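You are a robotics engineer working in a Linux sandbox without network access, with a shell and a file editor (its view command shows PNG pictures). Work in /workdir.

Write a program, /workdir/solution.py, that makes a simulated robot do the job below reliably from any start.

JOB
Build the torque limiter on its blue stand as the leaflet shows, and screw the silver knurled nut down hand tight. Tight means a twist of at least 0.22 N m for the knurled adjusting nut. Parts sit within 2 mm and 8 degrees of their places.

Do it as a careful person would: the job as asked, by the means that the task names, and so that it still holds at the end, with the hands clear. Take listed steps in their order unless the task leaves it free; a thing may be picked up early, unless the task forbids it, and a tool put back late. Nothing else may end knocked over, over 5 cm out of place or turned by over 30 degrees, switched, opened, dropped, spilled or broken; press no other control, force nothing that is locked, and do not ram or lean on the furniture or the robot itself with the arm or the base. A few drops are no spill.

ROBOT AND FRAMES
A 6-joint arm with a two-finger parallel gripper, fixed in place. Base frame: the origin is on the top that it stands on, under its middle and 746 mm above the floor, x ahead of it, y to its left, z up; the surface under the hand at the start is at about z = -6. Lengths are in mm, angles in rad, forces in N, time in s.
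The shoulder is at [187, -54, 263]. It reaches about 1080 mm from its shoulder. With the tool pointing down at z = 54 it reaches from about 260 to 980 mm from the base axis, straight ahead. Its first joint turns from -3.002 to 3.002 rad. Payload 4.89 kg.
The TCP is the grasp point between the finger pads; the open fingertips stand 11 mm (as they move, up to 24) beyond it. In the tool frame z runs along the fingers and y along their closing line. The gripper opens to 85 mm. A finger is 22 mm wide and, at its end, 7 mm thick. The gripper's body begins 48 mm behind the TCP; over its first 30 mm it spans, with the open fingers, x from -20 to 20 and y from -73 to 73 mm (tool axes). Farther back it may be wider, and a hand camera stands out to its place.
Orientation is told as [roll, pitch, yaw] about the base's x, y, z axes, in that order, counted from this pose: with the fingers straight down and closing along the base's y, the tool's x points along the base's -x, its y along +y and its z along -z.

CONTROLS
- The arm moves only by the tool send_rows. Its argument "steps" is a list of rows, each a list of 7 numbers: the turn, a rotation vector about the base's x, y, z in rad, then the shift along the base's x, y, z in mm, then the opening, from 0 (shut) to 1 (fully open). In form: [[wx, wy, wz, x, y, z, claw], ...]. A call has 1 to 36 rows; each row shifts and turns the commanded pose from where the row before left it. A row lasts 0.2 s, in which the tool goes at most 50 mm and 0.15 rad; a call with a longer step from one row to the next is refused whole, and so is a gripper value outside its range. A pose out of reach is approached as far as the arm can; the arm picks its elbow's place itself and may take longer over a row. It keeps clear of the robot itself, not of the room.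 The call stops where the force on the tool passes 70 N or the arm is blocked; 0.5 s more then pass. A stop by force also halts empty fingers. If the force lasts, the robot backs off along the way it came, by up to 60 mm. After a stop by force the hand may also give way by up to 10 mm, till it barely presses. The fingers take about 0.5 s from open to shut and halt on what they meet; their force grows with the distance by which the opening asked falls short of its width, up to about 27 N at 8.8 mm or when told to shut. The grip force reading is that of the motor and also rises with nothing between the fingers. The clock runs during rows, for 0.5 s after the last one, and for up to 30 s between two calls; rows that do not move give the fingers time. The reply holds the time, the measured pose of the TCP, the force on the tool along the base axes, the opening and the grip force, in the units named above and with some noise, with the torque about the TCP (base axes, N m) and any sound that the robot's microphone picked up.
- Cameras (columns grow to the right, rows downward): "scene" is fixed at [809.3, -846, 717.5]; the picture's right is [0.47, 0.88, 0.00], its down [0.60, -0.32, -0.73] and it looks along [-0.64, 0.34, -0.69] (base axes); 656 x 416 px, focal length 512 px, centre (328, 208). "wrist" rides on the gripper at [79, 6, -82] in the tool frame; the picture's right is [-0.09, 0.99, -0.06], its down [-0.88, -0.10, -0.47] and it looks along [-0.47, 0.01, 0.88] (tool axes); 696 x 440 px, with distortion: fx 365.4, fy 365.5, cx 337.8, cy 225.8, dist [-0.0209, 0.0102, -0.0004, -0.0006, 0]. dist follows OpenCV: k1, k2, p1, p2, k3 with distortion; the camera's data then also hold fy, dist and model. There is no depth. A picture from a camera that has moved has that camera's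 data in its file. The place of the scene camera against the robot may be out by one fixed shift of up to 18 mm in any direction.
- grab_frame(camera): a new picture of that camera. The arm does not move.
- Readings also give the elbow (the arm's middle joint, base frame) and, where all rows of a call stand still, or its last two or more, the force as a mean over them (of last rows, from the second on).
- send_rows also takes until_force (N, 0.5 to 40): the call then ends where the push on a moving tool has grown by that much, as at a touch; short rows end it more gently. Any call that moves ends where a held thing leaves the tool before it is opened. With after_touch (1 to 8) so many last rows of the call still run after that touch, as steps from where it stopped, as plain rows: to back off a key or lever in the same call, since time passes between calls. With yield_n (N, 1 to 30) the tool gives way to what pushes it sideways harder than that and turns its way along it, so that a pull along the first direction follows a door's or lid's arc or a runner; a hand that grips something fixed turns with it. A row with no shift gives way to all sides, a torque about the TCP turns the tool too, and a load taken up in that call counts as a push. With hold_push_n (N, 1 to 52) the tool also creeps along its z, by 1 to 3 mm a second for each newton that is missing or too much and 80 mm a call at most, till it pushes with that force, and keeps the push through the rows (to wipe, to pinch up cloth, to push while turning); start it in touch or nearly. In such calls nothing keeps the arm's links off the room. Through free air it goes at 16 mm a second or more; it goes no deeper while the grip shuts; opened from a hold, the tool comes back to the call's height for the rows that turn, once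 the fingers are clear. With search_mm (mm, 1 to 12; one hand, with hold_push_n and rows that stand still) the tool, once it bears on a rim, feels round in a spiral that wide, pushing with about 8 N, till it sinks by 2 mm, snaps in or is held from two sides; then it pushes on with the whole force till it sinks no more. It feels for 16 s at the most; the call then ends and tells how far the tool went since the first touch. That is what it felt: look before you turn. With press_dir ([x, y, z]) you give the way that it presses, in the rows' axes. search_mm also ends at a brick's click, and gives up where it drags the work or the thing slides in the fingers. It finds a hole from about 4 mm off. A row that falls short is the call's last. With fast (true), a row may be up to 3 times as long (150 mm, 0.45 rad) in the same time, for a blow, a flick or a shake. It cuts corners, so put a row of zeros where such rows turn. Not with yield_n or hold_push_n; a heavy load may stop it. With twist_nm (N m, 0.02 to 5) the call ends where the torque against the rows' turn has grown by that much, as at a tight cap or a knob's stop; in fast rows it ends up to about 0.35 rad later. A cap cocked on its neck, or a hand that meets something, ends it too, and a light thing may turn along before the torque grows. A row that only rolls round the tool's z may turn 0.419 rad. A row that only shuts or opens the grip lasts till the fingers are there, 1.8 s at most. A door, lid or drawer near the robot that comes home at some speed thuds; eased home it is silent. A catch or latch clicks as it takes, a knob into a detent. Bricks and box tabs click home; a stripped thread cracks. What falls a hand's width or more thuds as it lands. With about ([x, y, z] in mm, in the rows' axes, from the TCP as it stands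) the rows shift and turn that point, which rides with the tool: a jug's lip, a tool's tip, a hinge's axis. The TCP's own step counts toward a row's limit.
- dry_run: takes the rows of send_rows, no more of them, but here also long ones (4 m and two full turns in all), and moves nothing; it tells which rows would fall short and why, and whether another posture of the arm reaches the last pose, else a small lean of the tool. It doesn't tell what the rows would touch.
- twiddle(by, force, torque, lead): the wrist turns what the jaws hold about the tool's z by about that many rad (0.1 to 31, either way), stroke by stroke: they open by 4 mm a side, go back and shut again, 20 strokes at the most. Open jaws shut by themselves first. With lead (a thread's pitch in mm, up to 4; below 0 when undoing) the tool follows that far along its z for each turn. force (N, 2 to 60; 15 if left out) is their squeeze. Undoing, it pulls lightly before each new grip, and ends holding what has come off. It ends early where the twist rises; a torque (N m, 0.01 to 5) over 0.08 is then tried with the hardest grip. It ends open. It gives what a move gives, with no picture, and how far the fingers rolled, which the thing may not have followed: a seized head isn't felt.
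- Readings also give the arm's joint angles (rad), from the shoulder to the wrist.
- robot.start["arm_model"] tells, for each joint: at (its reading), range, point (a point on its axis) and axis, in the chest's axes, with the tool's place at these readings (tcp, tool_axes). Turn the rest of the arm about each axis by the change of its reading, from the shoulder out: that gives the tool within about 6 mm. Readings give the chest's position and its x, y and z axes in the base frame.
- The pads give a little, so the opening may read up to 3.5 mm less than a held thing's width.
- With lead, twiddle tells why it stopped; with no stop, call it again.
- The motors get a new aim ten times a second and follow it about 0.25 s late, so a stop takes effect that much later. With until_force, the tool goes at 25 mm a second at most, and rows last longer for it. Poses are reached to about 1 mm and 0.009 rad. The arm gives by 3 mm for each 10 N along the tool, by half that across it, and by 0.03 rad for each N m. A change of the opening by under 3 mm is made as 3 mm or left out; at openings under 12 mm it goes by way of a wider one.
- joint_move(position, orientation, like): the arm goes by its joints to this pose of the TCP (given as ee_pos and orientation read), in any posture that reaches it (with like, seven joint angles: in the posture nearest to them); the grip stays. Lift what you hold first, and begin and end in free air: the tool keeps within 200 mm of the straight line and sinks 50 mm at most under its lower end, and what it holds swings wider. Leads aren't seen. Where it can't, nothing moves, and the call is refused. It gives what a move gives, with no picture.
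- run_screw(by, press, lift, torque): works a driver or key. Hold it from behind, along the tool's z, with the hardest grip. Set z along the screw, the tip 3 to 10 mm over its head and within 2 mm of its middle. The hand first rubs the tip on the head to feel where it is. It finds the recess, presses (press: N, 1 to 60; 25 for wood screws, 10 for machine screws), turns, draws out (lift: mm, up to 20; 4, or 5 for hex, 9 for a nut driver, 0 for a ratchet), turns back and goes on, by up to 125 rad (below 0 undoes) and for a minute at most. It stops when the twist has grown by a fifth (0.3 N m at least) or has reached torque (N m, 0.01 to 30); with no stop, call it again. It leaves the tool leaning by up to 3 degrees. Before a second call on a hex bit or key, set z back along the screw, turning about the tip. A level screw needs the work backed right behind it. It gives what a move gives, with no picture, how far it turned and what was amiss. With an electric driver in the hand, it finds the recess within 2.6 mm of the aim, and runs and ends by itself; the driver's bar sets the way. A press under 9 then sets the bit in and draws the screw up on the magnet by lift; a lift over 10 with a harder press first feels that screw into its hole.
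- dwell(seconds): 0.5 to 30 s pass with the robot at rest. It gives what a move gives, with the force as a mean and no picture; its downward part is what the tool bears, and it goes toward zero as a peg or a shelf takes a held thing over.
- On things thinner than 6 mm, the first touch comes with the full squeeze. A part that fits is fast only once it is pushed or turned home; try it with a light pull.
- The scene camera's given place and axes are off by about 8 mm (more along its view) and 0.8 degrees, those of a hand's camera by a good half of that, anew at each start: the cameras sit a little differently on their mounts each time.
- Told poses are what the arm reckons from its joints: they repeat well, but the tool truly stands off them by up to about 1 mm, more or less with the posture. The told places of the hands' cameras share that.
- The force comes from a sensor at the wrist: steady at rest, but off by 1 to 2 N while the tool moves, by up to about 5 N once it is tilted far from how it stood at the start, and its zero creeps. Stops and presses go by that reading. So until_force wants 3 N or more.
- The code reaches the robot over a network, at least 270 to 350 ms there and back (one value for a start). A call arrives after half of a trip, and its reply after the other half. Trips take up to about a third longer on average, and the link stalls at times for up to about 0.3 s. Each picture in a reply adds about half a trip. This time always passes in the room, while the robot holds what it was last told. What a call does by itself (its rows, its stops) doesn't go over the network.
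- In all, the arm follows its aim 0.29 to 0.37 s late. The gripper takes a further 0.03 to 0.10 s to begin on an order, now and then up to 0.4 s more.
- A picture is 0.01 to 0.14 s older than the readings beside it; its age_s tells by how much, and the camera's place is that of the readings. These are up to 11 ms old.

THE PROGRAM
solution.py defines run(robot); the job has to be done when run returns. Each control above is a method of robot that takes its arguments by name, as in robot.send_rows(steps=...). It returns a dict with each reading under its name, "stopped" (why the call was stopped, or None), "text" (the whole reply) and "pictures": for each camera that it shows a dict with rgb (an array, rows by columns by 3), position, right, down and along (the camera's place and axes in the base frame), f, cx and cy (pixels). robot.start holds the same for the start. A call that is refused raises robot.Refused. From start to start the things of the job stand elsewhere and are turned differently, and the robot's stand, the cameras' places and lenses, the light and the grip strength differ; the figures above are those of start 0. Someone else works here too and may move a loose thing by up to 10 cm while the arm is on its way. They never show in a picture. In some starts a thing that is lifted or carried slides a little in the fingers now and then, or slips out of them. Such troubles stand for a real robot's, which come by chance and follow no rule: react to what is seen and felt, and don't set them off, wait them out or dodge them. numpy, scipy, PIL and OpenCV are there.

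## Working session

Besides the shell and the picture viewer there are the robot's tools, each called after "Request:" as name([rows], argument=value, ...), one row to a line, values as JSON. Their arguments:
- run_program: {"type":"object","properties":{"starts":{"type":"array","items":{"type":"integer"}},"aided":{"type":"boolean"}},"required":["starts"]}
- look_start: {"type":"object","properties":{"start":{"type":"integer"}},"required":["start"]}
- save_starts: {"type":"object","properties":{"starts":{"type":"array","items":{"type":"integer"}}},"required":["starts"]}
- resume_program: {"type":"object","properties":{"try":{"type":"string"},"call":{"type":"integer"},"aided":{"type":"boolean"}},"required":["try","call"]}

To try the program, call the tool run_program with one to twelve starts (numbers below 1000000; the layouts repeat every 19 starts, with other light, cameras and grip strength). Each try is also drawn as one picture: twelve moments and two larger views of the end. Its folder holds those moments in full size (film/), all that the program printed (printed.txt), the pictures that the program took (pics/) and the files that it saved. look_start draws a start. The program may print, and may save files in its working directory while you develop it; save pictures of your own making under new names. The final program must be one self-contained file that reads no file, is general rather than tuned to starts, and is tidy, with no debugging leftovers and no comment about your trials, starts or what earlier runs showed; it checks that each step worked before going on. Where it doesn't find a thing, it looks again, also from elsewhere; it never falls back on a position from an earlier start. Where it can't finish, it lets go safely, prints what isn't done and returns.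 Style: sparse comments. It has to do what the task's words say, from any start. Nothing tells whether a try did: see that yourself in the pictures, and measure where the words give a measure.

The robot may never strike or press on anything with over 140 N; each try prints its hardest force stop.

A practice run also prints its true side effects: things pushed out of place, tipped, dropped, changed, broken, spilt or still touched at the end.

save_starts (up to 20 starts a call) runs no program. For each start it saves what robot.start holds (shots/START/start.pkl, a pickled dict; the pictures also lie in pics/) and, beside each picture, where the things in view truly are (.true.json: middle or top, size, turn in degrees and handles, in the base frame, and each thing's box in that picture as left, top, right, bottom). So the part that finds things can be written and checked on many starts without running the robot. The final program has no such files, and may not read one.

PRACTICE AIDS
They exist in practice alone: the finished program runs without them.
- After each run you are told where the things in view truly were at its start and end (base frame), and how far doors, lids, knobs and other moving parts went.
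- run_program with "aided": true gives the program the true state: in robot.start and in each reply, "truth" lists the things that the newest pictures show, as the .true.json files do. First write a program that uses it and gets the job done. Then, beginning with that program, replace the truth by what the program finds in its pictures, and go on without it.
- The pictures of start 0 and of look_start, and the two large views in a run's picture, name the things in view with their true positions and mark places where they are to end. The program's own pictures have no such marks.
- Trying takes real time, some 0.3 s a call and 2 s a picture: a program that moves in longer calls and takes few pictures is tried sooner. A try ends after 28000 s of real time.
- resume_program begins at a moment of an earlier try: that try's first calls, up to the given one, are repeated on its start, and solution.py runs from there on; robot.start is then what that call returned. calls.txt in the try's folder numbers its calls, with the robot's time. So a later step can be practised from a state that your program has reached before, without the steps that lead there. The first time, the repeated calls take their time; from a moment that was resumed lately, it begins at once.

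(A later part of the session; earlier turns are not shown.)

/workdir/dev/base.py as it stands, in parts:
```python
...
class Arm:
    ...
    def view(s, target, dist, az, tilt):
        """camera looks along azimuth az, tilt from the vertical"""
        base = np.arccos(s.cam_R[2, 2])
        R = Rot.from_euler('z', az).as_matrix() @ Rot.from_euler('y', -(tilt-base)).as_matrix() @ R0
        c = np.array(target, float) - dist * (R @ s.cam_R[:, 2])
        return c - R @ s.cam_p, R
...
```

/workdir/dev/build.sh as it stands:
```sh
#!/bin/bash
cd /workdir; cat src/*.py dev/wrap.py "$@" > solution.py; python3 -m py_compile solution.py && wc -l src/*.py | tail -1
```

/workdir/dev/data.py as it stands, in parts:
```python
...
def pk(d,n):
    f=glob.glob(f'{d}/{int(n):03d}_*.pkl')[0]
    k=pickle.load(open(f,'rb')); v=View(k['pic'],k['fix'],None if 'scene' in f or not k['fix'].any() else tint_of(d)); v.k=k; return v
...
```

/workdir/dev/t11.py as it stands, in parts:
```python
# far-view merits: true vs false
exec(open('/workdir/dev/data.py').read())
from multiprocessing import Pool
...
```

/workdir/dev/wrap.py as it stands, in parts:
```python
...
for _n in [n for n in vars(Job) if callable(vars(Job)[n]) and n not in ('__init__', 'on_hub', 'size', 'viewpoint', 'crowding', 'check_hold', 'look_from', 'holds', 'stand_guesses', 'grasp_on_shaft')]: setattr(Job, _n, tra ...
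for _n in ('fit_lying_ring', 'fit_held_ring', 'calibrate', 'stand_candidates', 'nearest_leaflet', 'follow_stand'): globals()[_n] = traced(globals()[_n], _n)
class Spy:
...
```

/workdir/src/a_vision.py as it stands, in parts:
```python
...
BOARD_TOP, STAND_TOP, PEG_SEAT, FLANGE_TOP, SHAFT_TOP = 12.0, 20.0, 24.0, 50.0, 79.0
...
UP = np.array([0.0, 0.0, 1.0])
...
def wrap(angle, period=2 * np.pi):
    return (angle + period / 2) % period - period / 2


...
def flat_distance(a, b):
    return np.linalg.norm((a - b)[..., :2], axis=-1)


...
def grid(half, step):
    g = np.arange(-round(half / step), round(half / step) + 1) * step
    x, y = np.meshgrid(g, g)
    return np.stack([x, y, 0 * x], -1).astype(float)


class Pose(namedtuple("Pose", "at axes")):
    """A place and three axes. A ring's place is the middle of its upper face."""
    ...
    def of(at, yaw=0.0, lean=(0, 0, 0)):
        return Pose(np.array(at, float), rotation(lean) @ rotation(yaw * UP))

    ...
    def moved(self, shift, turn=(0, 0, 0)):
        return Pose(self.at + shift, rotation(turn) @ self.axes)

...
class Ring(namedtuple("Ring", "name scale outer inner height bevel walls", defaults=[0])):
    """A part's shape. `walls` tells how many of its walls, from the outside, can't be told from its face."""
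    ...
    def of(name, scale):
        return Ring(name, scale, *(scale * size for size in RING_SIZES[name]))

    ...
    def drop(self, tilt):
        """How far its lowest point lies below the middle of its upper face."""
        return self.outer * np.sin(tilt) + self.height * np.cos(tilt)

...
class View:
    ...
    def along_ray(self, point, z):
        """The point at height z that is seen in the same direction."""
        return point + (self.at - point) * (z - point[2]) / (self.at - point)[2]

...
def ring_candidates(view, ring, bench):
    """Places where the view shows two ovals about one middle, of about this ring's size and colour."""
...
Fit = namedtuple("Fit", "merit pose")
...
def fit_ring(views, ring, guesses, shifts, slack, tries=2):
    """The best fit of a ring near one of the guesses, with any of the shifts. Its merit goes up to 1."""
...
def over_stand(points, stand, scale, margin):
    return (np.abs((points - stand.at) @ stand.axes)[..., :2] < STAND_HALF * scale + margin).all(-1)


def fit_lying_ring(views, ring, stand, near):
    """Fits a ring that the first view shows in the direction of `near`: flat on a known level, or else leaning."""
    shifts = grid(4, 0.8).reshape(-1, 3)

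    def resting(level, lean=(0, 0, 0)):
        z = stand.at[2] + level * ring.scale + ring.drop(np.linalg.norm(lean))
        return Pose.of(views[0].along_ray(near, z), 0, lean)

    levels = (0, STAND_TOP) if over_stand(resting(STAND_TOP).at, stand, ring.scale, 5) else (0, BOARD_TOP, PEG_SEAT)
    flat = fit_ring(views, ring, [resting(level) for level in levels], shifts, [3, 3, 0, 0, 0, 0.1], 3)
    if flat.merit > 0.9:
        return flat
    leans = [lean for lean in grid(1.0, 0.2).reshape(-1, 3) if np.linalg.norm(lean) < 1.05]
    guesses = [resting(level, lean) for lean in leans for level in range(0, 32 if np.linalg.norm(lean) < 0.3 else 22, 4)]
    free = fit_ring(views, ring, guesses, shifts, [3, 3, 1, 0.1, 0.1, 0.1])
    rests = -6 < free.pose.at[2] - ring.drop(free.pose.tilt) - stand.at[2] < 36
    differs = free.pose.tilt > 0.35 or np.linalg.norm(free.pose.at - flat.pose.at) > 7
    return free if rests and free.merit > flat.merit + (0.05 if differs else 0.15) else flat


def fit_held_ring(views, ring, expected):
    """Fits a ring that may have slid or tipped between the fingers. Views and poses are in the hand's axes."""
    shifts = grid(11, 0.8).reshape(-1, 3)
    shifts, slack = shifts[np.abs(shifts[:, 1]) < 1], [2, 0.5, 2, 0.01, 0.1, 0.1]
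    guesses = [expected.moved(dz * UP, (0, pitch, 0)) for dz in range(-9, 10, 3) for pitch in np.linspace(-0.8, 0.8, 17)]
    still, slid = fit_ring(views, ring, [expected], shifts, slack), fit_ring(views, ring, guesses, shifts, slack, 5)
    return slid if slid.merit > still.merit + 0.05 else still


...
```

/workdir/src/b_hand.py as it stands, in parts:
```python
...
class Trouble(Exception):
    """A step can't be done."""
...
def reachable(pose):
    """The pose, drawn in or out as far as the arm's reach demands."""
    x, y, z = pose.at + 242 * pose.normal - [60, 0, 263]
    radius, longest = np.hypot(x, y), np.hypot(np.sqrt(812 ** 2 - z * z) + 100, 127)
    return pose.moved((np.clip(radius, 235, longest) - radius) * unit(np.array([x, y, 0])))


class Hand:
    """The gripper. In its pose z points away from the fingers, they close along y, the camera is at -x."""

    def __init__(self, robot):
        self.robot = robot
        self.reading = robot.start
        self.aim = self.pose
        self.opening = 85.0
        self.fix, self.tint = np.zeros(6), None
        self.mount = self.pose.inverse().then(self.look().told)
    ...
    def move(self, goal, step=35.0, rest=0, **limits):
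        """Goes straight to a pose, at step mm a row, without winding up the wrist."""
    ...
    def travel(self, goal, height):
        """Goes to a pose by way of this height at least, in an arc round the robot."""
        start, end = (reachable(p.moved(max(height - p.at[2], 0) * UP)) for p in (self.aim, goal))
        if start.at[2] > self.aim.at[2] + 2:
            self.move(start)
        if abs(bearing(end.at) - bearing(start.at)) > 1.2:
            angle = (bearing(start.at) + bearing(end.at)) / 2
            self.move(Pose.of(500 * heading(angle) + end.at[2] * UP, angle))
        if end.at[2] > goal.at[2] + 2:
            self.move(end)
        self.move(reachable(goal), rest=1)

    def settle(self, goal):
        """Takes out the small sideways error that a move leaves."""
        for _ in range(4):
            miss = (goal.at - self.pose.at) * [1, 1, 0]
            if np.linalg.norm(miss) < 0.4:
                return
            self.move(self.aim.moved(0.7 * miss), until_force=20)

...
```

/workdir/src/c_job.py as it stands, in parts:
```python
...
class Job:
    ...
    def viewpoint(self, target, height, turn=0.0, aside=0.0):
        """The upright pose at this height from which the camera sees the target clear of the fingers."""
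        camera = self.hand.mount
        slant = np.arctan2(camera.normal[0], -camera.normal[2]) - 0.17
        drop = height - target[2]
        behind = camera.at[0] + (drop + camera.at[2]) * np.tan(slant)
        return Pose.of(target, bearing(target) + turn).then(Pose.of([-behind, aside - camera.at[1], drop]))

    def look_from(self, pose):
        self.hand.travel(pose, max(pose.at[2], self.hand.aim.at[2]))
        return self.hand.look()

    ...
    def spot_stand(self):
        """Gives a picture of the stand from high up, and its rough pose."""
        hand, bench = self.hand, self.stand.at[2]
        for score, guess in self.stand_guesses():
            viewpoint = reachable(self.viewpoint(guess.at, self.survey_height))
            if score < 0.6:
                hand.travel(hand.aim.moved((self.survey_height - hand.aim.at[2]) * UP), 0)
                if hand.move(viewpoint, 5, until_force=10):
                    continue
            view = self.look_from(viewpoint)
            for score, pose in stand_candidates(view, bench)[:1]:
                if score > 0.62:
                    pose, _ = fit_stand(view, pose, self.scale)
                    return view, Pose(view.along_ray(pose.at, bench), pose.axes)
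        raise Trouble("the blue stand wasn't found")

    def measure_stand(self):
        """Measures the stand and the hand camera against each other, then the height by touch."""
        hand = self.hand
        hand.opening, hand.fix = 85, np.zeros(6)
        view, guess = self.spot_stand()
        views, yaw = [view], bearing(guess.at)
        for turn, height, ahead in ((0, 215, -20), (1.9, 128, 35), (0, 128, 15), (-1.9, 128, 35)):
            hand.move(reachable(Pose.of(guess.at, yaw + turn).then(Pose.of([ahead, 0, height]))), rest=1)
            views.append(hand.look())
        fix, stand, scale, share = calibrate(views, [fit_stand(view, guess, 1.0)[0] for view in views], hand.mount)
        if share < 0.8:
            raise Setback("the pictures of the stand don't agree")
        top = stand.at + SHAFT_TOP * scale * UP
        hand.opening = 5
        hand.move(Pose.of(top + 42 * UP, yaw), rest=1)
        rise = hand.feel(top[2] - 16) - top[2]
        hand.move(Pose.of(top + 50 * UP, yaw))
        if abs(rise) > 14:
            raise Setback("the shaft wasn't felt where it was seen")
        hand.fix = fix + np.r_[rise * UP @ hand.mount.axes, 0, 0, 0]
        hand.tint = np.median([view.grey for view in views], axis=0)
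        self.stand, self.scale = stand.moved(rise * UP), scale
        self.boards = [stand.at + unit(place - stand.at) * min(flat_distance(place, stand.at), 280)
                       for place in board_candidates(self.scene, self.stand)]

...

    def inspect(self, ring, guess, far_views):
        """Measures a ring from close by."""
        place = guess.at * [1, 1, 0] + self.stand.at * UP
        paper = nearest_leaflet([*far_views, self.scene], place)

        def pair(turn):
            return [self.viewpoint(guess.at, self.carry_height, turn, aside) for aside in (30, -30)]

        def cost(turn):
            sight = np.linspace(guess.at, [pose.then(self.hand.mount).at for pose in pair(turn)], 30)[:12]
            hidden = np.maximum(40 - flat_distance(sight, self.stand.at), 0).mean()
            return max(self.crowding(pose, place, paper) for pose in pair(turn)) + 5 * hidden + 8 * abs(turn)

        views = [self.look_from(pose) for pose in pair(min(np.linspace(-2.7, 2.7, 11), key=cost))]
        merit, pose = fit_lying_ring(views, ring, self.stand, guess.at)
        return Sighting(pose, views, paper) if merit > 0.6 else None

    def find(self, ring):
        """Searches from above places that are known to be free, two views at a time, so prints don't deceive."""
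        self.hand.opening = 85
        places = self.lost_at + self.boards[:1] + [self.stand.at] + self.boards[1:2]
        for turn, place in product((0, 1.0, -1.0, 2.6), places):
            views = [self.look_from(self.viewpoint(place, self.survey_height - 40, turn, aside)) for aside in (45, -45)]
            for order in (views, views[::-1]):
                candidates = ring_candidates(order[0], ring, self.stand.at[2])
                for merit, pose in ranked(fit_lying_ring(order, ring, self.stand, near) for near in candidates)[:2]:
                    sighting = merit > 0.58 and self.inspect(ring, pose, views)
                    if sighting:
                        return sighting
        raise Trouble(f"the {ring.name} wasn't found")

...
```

```bash
cd /workdir && python3 - <<'E'
p='src/a_vision.py'; s=open(p).read()
a=s.index('def fit_lying_ring('); b=s.index('def fit_held_ring(')
s=s[:a]+'''def resting(view, ring, stand, near, level, lean=(0, 0, 0)):
    """The pose of a ring that rests on this level and is seen in the direction of `near`."""
    z = stand.at[2] + level * ring.scale + ring.drop(np.linalg.norm(lean))
    return Pose.of(view.along_ray(near, z), 0, lean)


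def fit_flat_ring(views, ring, stand, near):
    on_stand = over_stand(resting(views[0], ring, stand, near, STAND_TOP).at, stand, ring.scale, 5)
    levels = (0, STAND_TOP) if on_stand else (0, BOARD_TOP, PEG_SEAT)
    guesses = [resting(views[0], ring, stand, near, level) for level in levels]
    return fit_ring(views, ring, guesses, grid(4, 0.8).reshape(-1, 3), [3, 3, 0, 0, 0, 0.1], 3)


def fit_leaning_ring(views, ring, stand, near):
    leans = [lean for lean in grid(1.0, 0.2).reshape(-1, 3) if np.linalg.norm(lean) < 1.05]
    guesses = [resting(views[0], ring, stand, near, level, lean)
               for lean in leans for level in range(0, 32 if np.linalg.norm(lean) < 0.3 else 22, 4)]
    merit, pose = fit_ring(views, ring, guesses, grid(4, 0.8).reshape(-1, 3), [3, 3, 1, 0.1, 0.1, 0.1])
    return Fit(merit * (-6 < pose.at[2] - ring.drop(pose.tilt) - stand.at[2] < 36), pose)


def fit_lying_ring(views, ring, stand, near):
    flat = fit_flat_ring(views, ring, stand, near)
    if flat.merit > 0.9:
        return flat
    free = fit_leaning_ring(views, ring, stand, near)
    differs = free.pose.tilt > 0.35 or np.linalg.norm(free.pose.at - flat.pose.at) > 7
    return free if free.merit > flat.merit + (0.05 if differs else 0.15) else flat


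def ring_guesses(views, ring, stand):
    """Rough fits of a ring in two far views, the likeliest first."""
    leads = [(order, near) for order in (views, views[::-1]) for near in ring_candidates(order[0], ring, stand.at[2])]
    given = []
    for fitter, floor in ((fit_flat_ring, 0.5), (fit_leaning_ring, 0.62)):
        for fit in ranked(fitter(order, ring, stand, near) for order, near in leads):
            if fit.merit > floor and all(flat_distance(fit.pose.at, other) > 15 for other in given):
                given.append(fit.pose.at)
                yield fit


'''+s[b:]
open(p,'w').write(s)

p='src/b_hand.py'; s=open(p).read()
s=s.replace('''class Hand:
''','''def raised(pose, height):
    return reachable(pose.moved(max(height - pose.at[2], 0) * UP))


class Hand:
''')
s=s.replace('''        start, end = (reachable(p.moved(max(height - p.at[2], 0) * UP)) for p in (self.aim, goal))
''','''        start, end = raised(self.aim, height), raised(goal, height)
''')
s=s.replace('''    def settle(self, goal):''','''    def venture(self, goal, height):
        """Feels its way to a pose that may not be free, by way of this height. Tells whether it got there."""
        way = [raised(self.aim, height), raised(goal, height), reachable(goal)]
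        self.move(way[0])
        for before, pose in zip(way, way[1:]):
            if self.move(pose, until_force=10):
                self.move(before)
                return False
        return True

    def settle(self, goal):''')
open(p,'w').write(s)

p='src/c_job.py'; s=open(p).read()
s=s.replace('''            viewpoint = reachable(self.viewpoint(guess.at, self.survey_height))
            if score < 0.6:
                hand.travel(hand.aim.moved((self.survey_height - hand.aim.at[2]) * UP), 0)
                if hand.move(viewpoint, 5, until_force=10):
                    continue
''','''            viewpoint = self.viewpoint(guess.at, self.survey_height)
            if score < 0.6 and not hand.venture(viewpoint, self.survey_height):
                continue
''')
s=s.replace('''    def inspect(self, ring, guess, far_views):
        """Measures a ring from close by."""
''','''    def inspect(self, ring, guess, sure, far_views):
        """Measures a ring from close by. Gives None if it isn't there."""
''')
s=s.replace('''        views = [self.look_from(pose) for pose in pair(min(np.linspace(-2.7, 2.7, 11), key=cost))]
''','''        viewpoints = pair(min(np.linspace(-2.7, 2.7, 11), key=cost))
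        if not sure and not self.hand.venture(viewpoints[0], self.survey_height - 40):
            return None
        views = [self.look_from(pose) for pose in viewpoints]
''')
a=s.index('            for order in (views, views[::-1]):'); b=s.index('        raise Trouble(f"the {ring.name} wasn\'t found")')
s=s[:a]+'''            for merit, guess in ring_guesses(views, ring, self.stand):
                sighting = self.inspect(ring, guess, merit > 0.8, views)
                if sighting:
                    return sighting
'''+s[b:]
s=s.replace('''        hand = self.hand
        hand.move(reachable(hand.aim.moved(max(self.carry_height + 60 - hand.aim.at[2], 0) * UP)))''','''        self.hand.move(raised(self.hand.aim, self.carry_height + 60))''')
open(p,'w').write(s)
p='dev/wrap.py'; s=open(p).read()
s=s.replace("('fit_lying_ring', 'fit_held_ring',","('fit_lying_ring', 'fit_flat_ring', 'fit_leaning_ring', 'fit_held_ring',")
open(p,'w').write(s)
E
cat > dev/t12.py <<'E'
exec(open('/workdir/dev/data.py').read())
for d,n,name in (('011_start111',26,'nut'),('011_start111',32,'nut'),('011_start111',34,'nut'),('011_start107',20,'bush'),('011_start99',14,'bush')):
    d='runs/'+d; vs=[pk(d,n),pk(d,n+1)]; st=Pose(*vs[0].k['stand']); r=Ring.of(name,vs[0].k['scale'])
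    print(d,n,[(round(m,2),p.at.round().tolist(),round(p.tilt,2)) for m,p in ring_guesses(vs,r,st)].__repr__().replace('np.float64',''))
d='runs/011_start111'; vs=[pk(d,28),pk(d,29)]
print(fit_lying_ring(vs,Ring.of('lining',vs[0].k['scale']),Pose(*vs[0].k['stand']),np.array([690,-250,26.])))
E
python3 dev/t12.py; cat dev/sum.py; dev/build.sh
```

```text
runs/011_start111 26 [((0.96), [477.0, -386.0, 22.0], (0.68))]
runs/011_start111 32 []
runs/011_start111 34 []
runs/011_start107 20 [((0.54), [771.0, -19.0, 10.0], (0.0))]
runs/011_start99 14 [((0.53), [763.0, -269.0, 19.0], (0.0))]
Fit(merit=np.float64(0.8577267405849748), pose=Pose(at=array([ 689.12, -251.42,   26.55]), axes=array([[ 1.  , -0.02,  0.  ],
       [ 0.02,  1.  ,  0.  ],
       [ 0.  ,  0.  ,  1.  ]])))
import sys,re,glob
for d in sorted(sum([glob.glob(f'/workdir/runs/{a}*') for a in sys.argv[1:]],[])):
    L=open(d+'/log.txt').read().split('\n'); s=int(d.split('start')[1]); o=[]; cur=''
    num=lambda t:[float(x) for x in re.findall(r'-?\d+\.?\d*',t)]
    for l in L:
        if l.startswith('< calibrate'): o.append('cal'+l[-12:-1].replace(' ',''))
        elif l.startswith('> add'): o.append('| '+l.split()[2][:3])
        elif l.startswith('> inspect'): o.append('i')
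        elif l.startswith('< fit_lying_ring'): m=num(l.split('=')[1])
        elif l.startswith('< find ='): o.append('%.0f'%(100*m[0])+(' T%.0f'%(m[5]**2+m[6]**2)**.5 if m[5] or m[6] else ''))
        elif l.startswith('> carry'): p=num(l[l.index('P('):])
        elif l.startswith('< fit_held_ring'):
            h=num(l.split('=')[1]); o.append('h%.0f(%.1f %.1f %.1f p%.0f)'%(100*h[0],h[1]-p[0],h[2],h[3]-p[2],h[6]))
        elif l.startswith('< rel put_on'): o.append('L%.1f'%num(l)[0])
        elif l.startswith('< rel press_on'): o.append('E%.1f'%num(l)[0])
        elif l.startswith('> spot_stand') and o: o.append('SPOT')
        elif l.startswith('> work') or l.startswith('> put_down') or l.startswith('> take_off') or l.startswith('> unscrew'): o.append(l.split()[1].upper())
        elif l.startswith('!'):
            t=l.split(' ',2)[2]
            if t!=cur: o.append('!!'+l.split()[1]+':'+re.sub(r'stopped in |the force on the tool |; the comm.*','',t[8:])[:42])
            cur=t; continue
        elif l.startswith('< rel stand'):
            x=num(l)
            if x[0]<.75 or (x[1]**2+x[2]**2)**.5>.7: o.append('S'+str(x))
        elif ' twid ' in l: o.append('tw'+('!' if 'twist' in l else ''))
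        elif 'Traceback' in l: o.append('CRASH')
        elif 'thud' in l: o.append('THUD')
        elif l.startswith('HOOK'): o.append(l)
        elif l.startswith('real time'): o.append('%.0fs'%num(l)[0])
        cur=''
    print(s,'L%d'%(s%19),' '.join(o))
 1076 total
```

```bash
cd /workdir && python3 - <<'E'
p='src/a_vision.py'; s=open(p).read()
s=s.replace("(fit_flat_ring, 0.5)","(fit_flat_ring, 0.45)")
open(p,'w').write(s)
p='src/c_job.py'; s=open(p).read()
s=s.replace('''        for turn, place in product((0, 1.0, -1.0, 2.6), places):
            views = [self.look_from(self.viewpoint(place, self.survey_height - 40, turn, aside)) for aside in (45, -45)]
''','''        for (turn, lower), place in product(((0, 40), (1.0, 110), (-1.0, 40), (2.6, 40), (-2.0, 110)), places):
            height = self.survey_height - lower
            views = [self.look_from(self.viewpoint(place, height, turn, aside)) for aside in (45, -45)]
''')
open(p,'w').write(s)
E
dev/build.sh; python3 -c "print([114+l for l in (3,7,8,9,11,0,6,10,14,17,18,16)], 114%19)"
```

```text
 1077 total
[117, 121, 122, 123, 125, 114, 120, 124, 128, 131, 132, 130] 0
```

Request:
run_program(starts=[117,121,122,123,125,114,120,124,128,131,132,130])

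```text
start 117: the program ran to its end; ended at 595 s after 242 calls; force stops 0; side effects: none; picture: runs/012_start117/film.png
truly, at the start (base frame, mm): limiter stand middle [113.0, 828.0, 38.0], turned -129.0 degrees; friction lining middle [-41.0, 611.0, 24.0], turned 89.0 degrees; bronze centre bush middle [148.0, 519.0, 24.0], turned -91.0 degrees; plate sprocket middle [51.0, 612.0, 25.0], turned -113.0 degrees; friction lining middle [53.0, 517.0, 24.0], turned -107.0 degrees; pressure plate middle [147.0, 614.0, 25.0], turned 125.0 degrees; knurled adjusting nut middle [232.0, 578.0, 5.0], turned -161.0 degrees; limiter leaflet middle [-225.0, 642.0, 122.0], turned 95.0 degrees; parts board middle [53.0, 565.0, 10.0], turned 91.0 degrees; wooden mallet middle [-117.0, 364.0, 26.0], turned -175.0 degrees
truly, at the end (base frame, mm): limiter stand middle [113.0, 827.0, 38.0], turned -129.0 degrees; friction lining middle [113.0, 828.0, 61.0], turned 84.0 degrees; plate sprocket middle [113.0, 828.0, 56.0], turned -115.0 degrees; pressure plate middle [114.0, 828.0, 67.0], turned 51.0 degrees; knurled adjusting nut middle [113.0, 827.0, 78.0], turned 35.0 degrees; coupling stand middle [-10.0, 1004.0, 46.0], turned 66.0 degrees; parts board middle [57.0, 557.0, 10.0], turned 96.0 degrees; limiter leaflet middle [-225.0, 642.0, 122.0], turned 95.0 degrees; upper coupling hub middle [-1.0, 1186.0, 25.0], turned 97.0 degrees
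The torque limiter is built and its nut is tight.

start 121: the program ran to its end; ended at 747 s after 283 calls; force stops 0; side effects: none; picture: runs/012_start121/film.png
truly, at the start (base frame, mm): limiter stand middle [226.0, 462.0, 35.0], turned -113.0 degrees; friction lining middle [164.0, 634.0, 22.0], turned 75.0 degrees; bronze centre bush middle [181.0, 719.0, 23.0], turned -116.0 degrees; plate sprocket middle [251.0, 618.0, 23.0], turned 64.0 degrees; friction lining middle [267.0, 704.0, 22.0], turned -97.0 degrees; pressure plate middle [338.0, 604.0, 23.0], turned 86.0 degrees; knurled adjusting nut middle [242.0, 817.0, 5.0], turned -43.0 degrees; parts board middle [259.0, 661.0, 10.0], turned -100.0 degrees; limiter leaflet middle [533.0, 603.0, 132.0], turned -93.0 degrees; coupling stand middle [276.0, 273.0, 47.0], turned -81.0 degrees
truly, at the end (base frame, mm): limiter stand middle [225.0, 461.0, 35.0], turned -113.0 degrees; plate sprocket middle [226.0, 461.0, 52.0], turned 48.0 degrees; friction lining middle [226.0, 461.0, 57.0], turned -100.0 degrees; pressure plate middle [226.0, 461.0, 62.0], turned 66.0 degrees; knurled adjusting nut middle [225.0, 461.0, 73.0], turned -108.0 degrees; coupling stand middle [276.0, 273.0, 47.0], turned -81.0 degrees; parts board middle [259.0, 661.0, 10.0], turned -100.0 degrees; limiter leaflet middle [533.0, 603.0, 132.0], turned -93.0 degrees; upper coupling hub middle [278.0, 101.0, 28.0], turned -89.0 degrees; new spider middle [193.0, 99.0, 17.0], turned -89.0 degrees; parts board middle [236.0, 55.0, 7.0], turned -89.0 degrees
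The nut has to be taken again: it isn't between the fingers
The torque limiter is built and its nut is tight.

start 122: the program ran to its end; ended at 626 s after 254 calls; force stops 0; side effects: none; picture: runs/012_start122/film.png
truly, at the start (base frame, mm): limiter stand middle [641.0, -550.0, 32.0], turned 37.0 degrees; friction lining middle [373.0, -602.0, 18.0], turned -50.0 degrees; bronze centre bush middle [315.0, -531.0, 19.0], turned 125.0 degrees; plate sprocket middle [444.0, -546.0, 19.0], turned -66.0 degrees; friction lining middle [516.0, -486.0, 18.0], turned -57.0 degrees; pressure plate middle [386.0, -474.0, 19.0], turned -25.0 degrees; knurled adjusting nut middle [350.0, -386.0, 0.0], turned -135.0 degrees; parts board middle [415.0, -509.0, 6.0], turned -51.0 degrees; wooden mallet middle [441.0, -164.0, 21.0], turned 93.0 degrees; limiter leaflet middle [724.0, -257.0, 115.0], turned -37.0 degrees
truly, at the end (base frame, mm): limiter stand middle [641.0, -550.0, 32.0], turned 37.0 degrees; plate sprocket middle [640.0, -550.0, 50.0], turned -64.0 degrees; friction lining middle [641.0, -550.0, 55.0], turned -65.0 degrees; pressure plate middle [640.0, -550.0, 60.0], turned 37.0 degrees; knurled adjusting nut middle [641.0, -550.0, 71.0], turned 159.0 degrees; coupling stand middle [812.0, -622.0, 42.0], turned -42.0 degrees; parts board middle [417.0, -506.0, 6.0], turned -45.0 degrees; limiter leaflet middle [724.0, -257.0, 115.0], turned -37.0 degrees; upper coupling hub middle [899.0, -771.0, 21.0], turned -38.0 degrees; new spider middle [845.0, -839.0, 12.0], turned -38.0 degrees; coupling leaflet middle [1052.0, -522.0, 115.0], turned -38.0 degrees; parts board middle [908.0, -833.0, 2.0], turned -38.0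 degrees; scrap tray middle [1010.0, -704.0, 4.0], turned -38.0 degrees
The bush has to be taken again: stopped in row 11: the held thing left the tool; the commanded pose is now the measured one
The torque limiter is built and its nut is tight.

start 123: the program ran to its end; ended at 600 s after 259 calls; force stops 0; side effects: none; picture: runs/012_start123/film.png
truly, at the start (base frame, mm): limiter stand middle [137.0, 867.0, 33.0], turned -140.0 degrees; friction lining middle [228.0, 662.0, 20.0], turned -86.0 degrees; bronze centre bush middle [218.0, 573.0, 21.0], turned 81.0 degrees; plate sprocket middle [140.0, 674.0, 21.0], turned -93.0 degrees; friction lining middle [52.0, 685.0, 20.0], turned -83.0 degrees; pressure plate middle [128.0, 584.0, 21.0], turned 128.0 degrees; knurled adjusting nut middle [319.0, 648.0, 2.0], turned 33.0 degrees; limiter leaflet middle [-114.0, 758.0, 132.0], turned 82.0 degrees; wooden mallet middle [-84.0, 458.0, 26.0], turned -178.0 degrees; lid middle [-220.0, 304.0, 136.0], turned 77.0 degrees; bench oil can middle [-220.0, 304.0, 69.0], turned 77.0 degrees; parts board middle [134.0, 628.0, 7.0], turned 83.0 degrees
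truly, at the end (base frame, mm): limiter stand middle [96.0, 833.0, 33.0], turned -141.0 degrees; plate sprocket middle [95.0, 834.0, 51.0], turned -93.0 degrees; friction lining middle [96.0, 834.0, 56.0], turned -87.0 degrees; pressure plate middle [96.0, 834.0, 61.0], turned -141.0 degrees; knurled adjusting nut middle [96.0, 833.0, 72.0], turned -31.0 degrees; limiter leaflet middle [-114.0, 758.0, 132.0], turned 82.0 degrees; parts board middle [137.0, 627.0, 7.0], turned 79.0 degrees; coupling stand middle [212.0, 1030.0, 45.0], turned 122.0 degrees; upper coupling hub middle [248.0, 1196.0, 23.0], turned 69.0 degrees; coupling leaflet middle [-53.0, 1224.0, 132.0], turned 82.0 degrees; new spider middle [331.0, 1164.0, 15.0], turned 69.0 degrees
The stand has to be measured again: the pictures of the stand don't agree
The torque limiter is built and its nut is tight.

start 125: the program ran to its end; ended at 579 s after 224 calls; force stops 0; side effects: none; picture: runs/012_start125/film.png
truly, at the start (base frame, mm): limiter stand middle [571.0, -236.0, 35.0], turned 67.0 degrees; friction lining middle [719.0, -135.0, 21.0], turned 16.0 degrees; bronze centre bush middle [808.0, -131.0, 22.0], turned 0.0 degrees; plate sprocket middle [721.0, -222.0, 22.0], turned 172.0 degrees; friction lining middle [724.0, -315.0, 21.0], turned 156.0 degrees; pressure plate middle [811.0, -220.0, 22.0], turned 19.0 degrees; knurled adjusting nut middle [909.0, -219.0, 3.0], turned 101.0 degrees; coupling leaflet middle [259.0, -571.0, 130.0], turned -174.0 degrees; scrap tray middle [161.0, -412.0, 8.0], turned -174.0 degrees; upper coupling hub middle [193.0, -285.0, 26.0], turned -174.0 degrees; coupling stand middle [374.0, -281.0, 44.0], turned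 176.0 degrees; parts board middle [144.0, -248.0, 5.0], turned -174.0 degrees; new spider middle [184.0, -202.0, 15.0], turned -174.0 degrees; cracked spider middle [90.0, -204.0, 15.0], turned -174.0 degrees
truly, at the end (base frame, mm): limiter stand middle [571.0, -236.0, 35.0], turned 67.0 degrees; friction lining middle [571.0, -236.0, 57.0], turned 0.0 degrees; plate sprocket middle [571.0, -236.0, 52.0], turned 154.0 degrees; pressure plate middle [571.0, -236.0, 62.0], turned 67.0 degrees; knurled adjusting nut middle [571.0, -236.0, 73.0], turned -82.0 degrees; parts board middle [765.0, -220.0, 9.0], turned 180.0 degrees; coupling stand middle [374.0, -281.0, 44.0], turned 176.0 degrees; limiter leaflet middle [731.0, -494.0, 130.0], turned -173.0 degrees; upper coupling hub middle [193.0, -285.0, 26.0], turned -174.0 degrees; new spider middle [184.0, -202.0, 15.0], turned -174.0 degrees
The torque limiter is built and its nut is tight.

start 114: the program ran to its end; ended at 583 s after 244 calls; force stops 0; side effects: none; picture: runs/012_start114/film.png
truly, at the start (base frame, mm): limiter stand middle [174.0, -526.0, 34.0], turned -176.0 degrees; friction lining middle [406.0, -602.0, 20.0], turned -40.0 degrees; bronze centre bush middle [471.0, -666.0, 21.0], turned -32.0 degrees; plate sprocket middle [343.0, -666.0, 21.0], turned -45.0 degrees; friction lining middle [406.0, -730.0, 20.0], turned 155.0 degrees; pressure plate middle [279.0, -733.0, 21.0], turned -32.0 degrees; knurled adjusting nut middle [110.0, -666.0, 2.0], turned 91.0 degrees
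truly, at the end (base frame, mm): limiter stand middle [174.0, -526.0, 34.0], turned -176.0 degrees; friction lining middle [174.0, -526.0, 56.0], turned -59.0 degrees; plate sprocket middle [174.0, -526.0, 51.0], turned -62.0 degrees; pressure plate middle [174.0, -525.0, 61.0], turned 4.0 degrees; knurled adjusting nut middle [174.0, -526.0, 72.0], turned 117.0 degrees; coupling stand middle [24.0, -415.0, 43.0], turned 138.0 degrees; parts board middle [375.0, -698.0, 7.0], turned 135.0 degrees; limiter leaflet middle [82.0, -859.0, 128.0], turned 137.0 degrees; upper coupling hub middle [-92.0, -307.0, 24.0], turned 138.0 degrees; new spider middle [-34.0, -243.0, 14.0], turned 138.0 degrees; parts board middle [-97.0, -244.0, 4.0], turned 138.0 degrees
The torque limiter is built and its nut is tight.

start 120: the program ran to its end; ended at 585 s after 238 calls; force stops 0; side effects: none; picture: runs/012_start120/film.png
truly, at the start (base frame, mm): limiter stand middle [618.0, -668.0, 40.0], turned 24.0 degrees; friction lining middle [568.0, -528.0, 26.0], turned -86.0 degrees; bronze centre bush middle [359.0, -523.0, 27.0], turned -78.0 degrees; plate sprocket middle [483.0, -567.0, 27.0], turned 119.0 degrees; friction lining middle [399.0, -606.0, 26.0], turned 123.0 degrees; pressure plate middle [444.0, -483.0, 27.0], turned 163.0 degrees; knurled adjusting nut middle [646.0, -532.0, 8.0], turned 145.0 degrees; wooden mallet middle [421.0, -290.0, 31.0], turned 43.0 degrees; parts board middle [463.0, -524.0, 13.0], turned -64.0 degrees; lid middle [346.0, 10.0, 162.0], turned -14.0 degrees
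truly, at the end (base frame, mm): limiter stand middle [618.0, -668.0, 40.0], turned 24.0 degrees; friction lining middle [618.0, -668.0, 63.0], turned -96.0 degrees; plate sprocket middle [618.0, -668.0, 58.0], turned 131.0 degrees; pressure plate middle [618.0, -668.0, 68.0], turned -156.0 degrees; knurled adjusting nut middle [618.0, -668.0, 80.0], turned -73.0 degrees; coupling stand middle [774.0, -818.0, 50.0], turned -49.0 degrees; parts board middle [455.0, -527.0, 13.0], turned -75.0 degrees; limiter leaflet middle [737.0, -405.0, 129.0], turned -44.0 degrees
The torque limiter is built and its nut is tight.

start 124: the program ran to its end; ended at 760 s after 270 calls; force stops 0; side effects: none; picture: runs/012_start124/film.png
truly, at the start (base frame, mm): limiter stand middle [494.0, -107.0, 35.0], turned 158.0 degrees; friction lining middle [633.0, -37.0, 22.0], turned 39.0 degrees; bronze centre bush middle [701.0, 14.0, 23.0], turned 39.0 degrees; plate sprocket middle [684.0, -104.0, 23.0], turned -128.0 degrees; friction lining middle [734.0, -173.0, 22.0], turned 42.0 degrees; pressure plate middle [751.0, -53.0, 23.0], turned 70.0 degrees; knurled adjusting nut middle [617.0, -268.0, 5.0], turned 13.0 degrees; coupling leaflet middle [242.0, -528.0, 131.0], turned -168.0 degrees; coupling stand middle [302.0, -219.0, 46.0], turned -168.0 degrees; upper coupling hub middle [144.0, -250.0, 28.0], turned -168.0 degrees; scrap tray middle [128.0, -381.0, 10.0], turned -168.0 degrees; new spider middle [126.0, -170.0, 17.0], turned -168.0 degrees; parts board middle [92.0, -219.0, 8.0], turned -168.0 degrees
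truly, at the end (base frame, mm): limiter stand middle [493.0, -107.0, 35.0], turned 158.0 degrees; friction lining middle [494.0, -106.0, 55.0], turned 8.0 degrees; plate sprocket middle [494.0, -107.0, 51.0], turned -147.0 degrees; pressure plate middle [494.0, -106.0, 60.0], turned -22.0 degrees; knurled adjusting nut middle [493.0, -107.0, 70.0], turned 94.0 degrees; coupling stand middle [302.0, -219.0, 46.0], turned -168.0 degrees; parts board middle [715.0, -77.0, 10.0], turned -147.0 degrees; limiter leaflet middle [703.0, -417.0, 131.0], turned -169.0 degrees; upper coupling hub middle [144.0, -250.0, 28.0], turned -168.0 degrees; new spider middle [126.0, -170.0, 17.0], turned -168.0 degrees
The torque limiter is built and its nut is tight.

start 128: the program ran to its end; ended at 664 s after 272 calls; force stops 0; side effects: none; picture: runs/012_start128/film.png
truly, at the start (base frame, mm): limiter stand middle [878.0, 127.0, 32.0], turned -79.0 degrees; friction lining middle [711.0, -132.0, 18.0], turned -11.0 degrees; bronze centre bush middle [617.0, -132.0, 19.0], turned -177.0 degrees; plate sprocket middle [712.0, -38.0, 19.0], turned 2.0 degrees; friction lining middle [618.0, -38.0, 18.0], turned 11.0 degrees; pressure plate middle [711.0, 55.0, 19.0], turned 57.0 degrees; knurled adjusting nut middle [551.0, 54.0, 3.0], turned -17.0 degrees; parts board middle [665.0, -38.0, 5.0], turned 0.0 degrees; wooden mallet middle [407.0, 162.0, 23.0], turned 81.0 degrees; limiter leaflet middle [732.0, 324.0, 115.0], turned 15.0 degrees
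truly, at the end (base frame, mm): limiter stand middle [878.0, 127.0, 32.0], turned -79.0 degrees; friction lining middle [878.0, 127.0, 56.0], turned 12.0 degrees; plate sprocket middle [878.0, 127.0, 50.0], turned 5.0 degrees; pressure plate middle [877.0, 127.0, 61.0], turned 100.0 degrees; knurled adjusting nut middle [878.0, 127.0, 72.0], turned 41.0 degrees; coupling stand middle [1054.0, 83.0, 42.0], turned 7.0 degrees; limiter leaflet middle [732.0, 324.0, 115.0], turned 15.0 degrees; parts board middle [665.0, -38.0, 5.0], turned -1.0 degrees; upper coupling hub middle [1228.0, 121.0, 22.0], turned 9.0 degrees; coupling leaflet middle [1149.0, 400.0, 115.0], turned 9.0 degrees; new spider middle [1243.0, 32.0, 12.0], turned 9.0 degrees; scrap tray middle [1256.0, 247.0, 3.0], turned 9.0 degrees
The nut has to be taken again: it sat badly in the fingers and was laid down
The torque limiter is built and its nut is tight.

start 131: the program ran to its end; ended at 606 s after 246 calls; force stops 0; side effects: none; picture: runs/012_start131/film.png
truly, at the start (base frame, mm): limiter stand middle [909.0, 52.0, 32.0], turned -142.0 degrees; friction lining middle [714.0, -95.0, 20.0], turned 178.0 degrees; bronze centre bush middle [630.0, -102.0, 21.0], turned 8.0 degrees; plate sprocket middle [706.0, -10.0, 21.0], turned -170.0 degrees; friction lining middle [698.0, 71.0, 20.0], turned -173.0 degrees; pressure plate middle [623.0, -18.0, 21.0], turned -132.0 degrees; knurled adjusting nut middle [708.0, -173.0, 3.0], turned -111.0 degrees; parts board middle [664.0, -14.0, 8.0], turned 5.0 degrees
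truly, at the end (base frame, mm): limiter stand middle [909.0, 51.0, 32.0], turned -142.0 degrees; plate sprocket middle [909.0, 52.0, 48.0], turned -175.0 degrees; friction lining middle [909.0, 51.0, 53.0], turned 180.0 degrees; pressure plate middle [909.0, 52.0, 58.0], turned -142.0 degrees; knurled adjusting nut middle [909.0, 51.0, 68.0], turned 154.0 degrees; coupling stand middle [1096.0, 78.0, 45.0], turned 14.0 degrees; parts board middle [664.0, -20.0, 8.0], turned -3.0 degrees; limiter leaflet middle [702.0, 276.0, 126.0], turned 13.0 degrees; coupling leaflet middle [1147.0, 388.0, 126.0], turned 14.0 degrees
The bush has to be taken again: stopped in row 7: the held thing left the tool; the commanded pose is now the measured one
The torque limiter is built and its nut is tight.

start 132: the program ran to its end; ended at 605 s after 303 calls; force stops 0; side effects: none; picture: runs/012_start132/film.png
truly, at the start (base frame, mm): limiter stand middle [69.0, 882.0, 36.0], turned 18.0 degrees; friction lining middle [186.0, 674.0, 23.0], turned -88.0 degrees; bronze centre bush middle [185.0, 584.0, 23.0], turned -73.0 degrees; plate sprocket middle [97.0, 676.0, 24.0], turned 71.0 degrees; friction lining middle [94.0, 585.0, 23.0], turned -83.0 degrees; pressure plate middle [8.0, 677.0, 24.0], turned 125.0 degrees; knurled adjusting nut middle [271.0, 663.0, 5.0], turned -63.0 degrees; lid middle [-160.0, 222.0, 138.0], turned 107.0 degrees; bench oil can middle [-160.0, 222.0, 71.0], turned 107.0 degrees; wooden mallet middle [-57.0, 377.0, 26.0], turned -172.0 degrees
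truly, at the end (base frame, mm): limiter stand middle [69.0, 882.0, 36.0], turned 18.0 degrees; friction lining middle [186.0, 674.0, 23.0], turned -88.0 degrees; bronze centre bush middle [185.0, 584.0, 23.0], turned -73.0 degrees; plate sprocket middle [97.0, 676.0, 24.0], turned 71.0 degrees; friction lining middle [94.0, 585.0, 23.0], turned -83.0 degrees; pressure plate middle [8.0, 677.0, 24.0], turned 125.0 degrees; knurled adjusting nut middle [271.0, 663.0, 5.0], turned -63.0 degrees; parts board middle [96.0, 630.0, 10.0], turned 89.0 degrees; limiter leaflet middle [-183.0, 699.0, 129.0], turned 95.0 degrees; wooden mallet middle [-57.0, 377.0, 26.0], turned -172.0 degrees
The stand has to be measured again: the shaft wasn't felt where it was seen
The stand has to be measured again: the shaft wasn't felt where it was seen
The lining has to be taken again: something is in the fingers' way
The lining has to be taken again: something is in the fingers' way
The lining has to be taken again: something is in the fingers' way
The lining has to be taken again: something is in the fingers' way
The lining has to be taken again: something is in the fingers' way
The lining has to be taken again: something is in the fingers' way
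The lining has to be taken again: something is in the fingers' way
The lining has to be taken again: something is in the fingers' way
The lining has to be taken again: something is in the fingers' way
The lining has to be taken again: something is in the fingers' way
Not finished: the lining couldn't be put in its place. Still to be fitted: lining, bush, sprocket, lining, plate, nut.

start 130: the program ran to its end; ended at 707 s after 275 calls; force stops 0; side effects: none; picture: runs/012_start130/film.png
truly, at the start (base frame, mm): limiter stand middle [767.0, -417.0, 39.0], turned 70.0 degrees; friction lining middle [546.0, -378.0, 25.0], turned -28.0 degrees; bronze centre bush middle [485.0, -307.0, 26.0], turned -59.0 degrees; plate sprocket middle [619.0, -316.0, 26.0], turned -45.0 degrees; friction lining middle [690.0, -251.0, 25.0], turned 115.0 degrees; pressure plate middle [558.0, -244.0, 26.0], turned -7.0 degrees; knurled adjusting nut middle [481.0, -384.0, 16.0], turned -173.0 degrees; parts board middle [588.0, -280.0, 12.0], turned -49.0 degrees
truly, at the end (base frame, mm): limiter stand middle [767.0, -417.0, 39.0], turned 70.0 degrees; plate sprocket middle [767.0, -417.0, 58.0], turned -38.0 degrees; friction lining middle [767.0, -417.0, 63.0], turned 115.0 degrees; pressure plate middle [767.0, -417.0, 68.0], turned 69.0 degrees; knurled adjusting nut middle [767.0, -417.0, 80.0], turned 163.0 degrees; coupling stand middle [895.0, -560.0, 45.0], turned -39.0 degrees; parts board middle [587.0, -282.0, 12.0], turned -52.0 degrees; limiter leaflet middle [828.0, -113.0, 135.0], turned -43.0 degrees; upper coupling hub middle [999.0, -668.0, 26.0], turned -43.0 degrees; coupling leaflet middle [1172.0, -434.0, 135.0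], turned -43.0 degrees; parts board middle [1003.0, -732.0, 8.0], turned -43.0 degrees; scrap tray middle [1116.0, -611.0, 9.0], turned -43.0 degrees
The nut has to be taken again: stopped in row 5: the held thing left the tool; the commanded pose is now the measured one
The nut has to be taken again: it sat badly in the fingers and was laid down
The torque limiter is built and its nut is tight.
```

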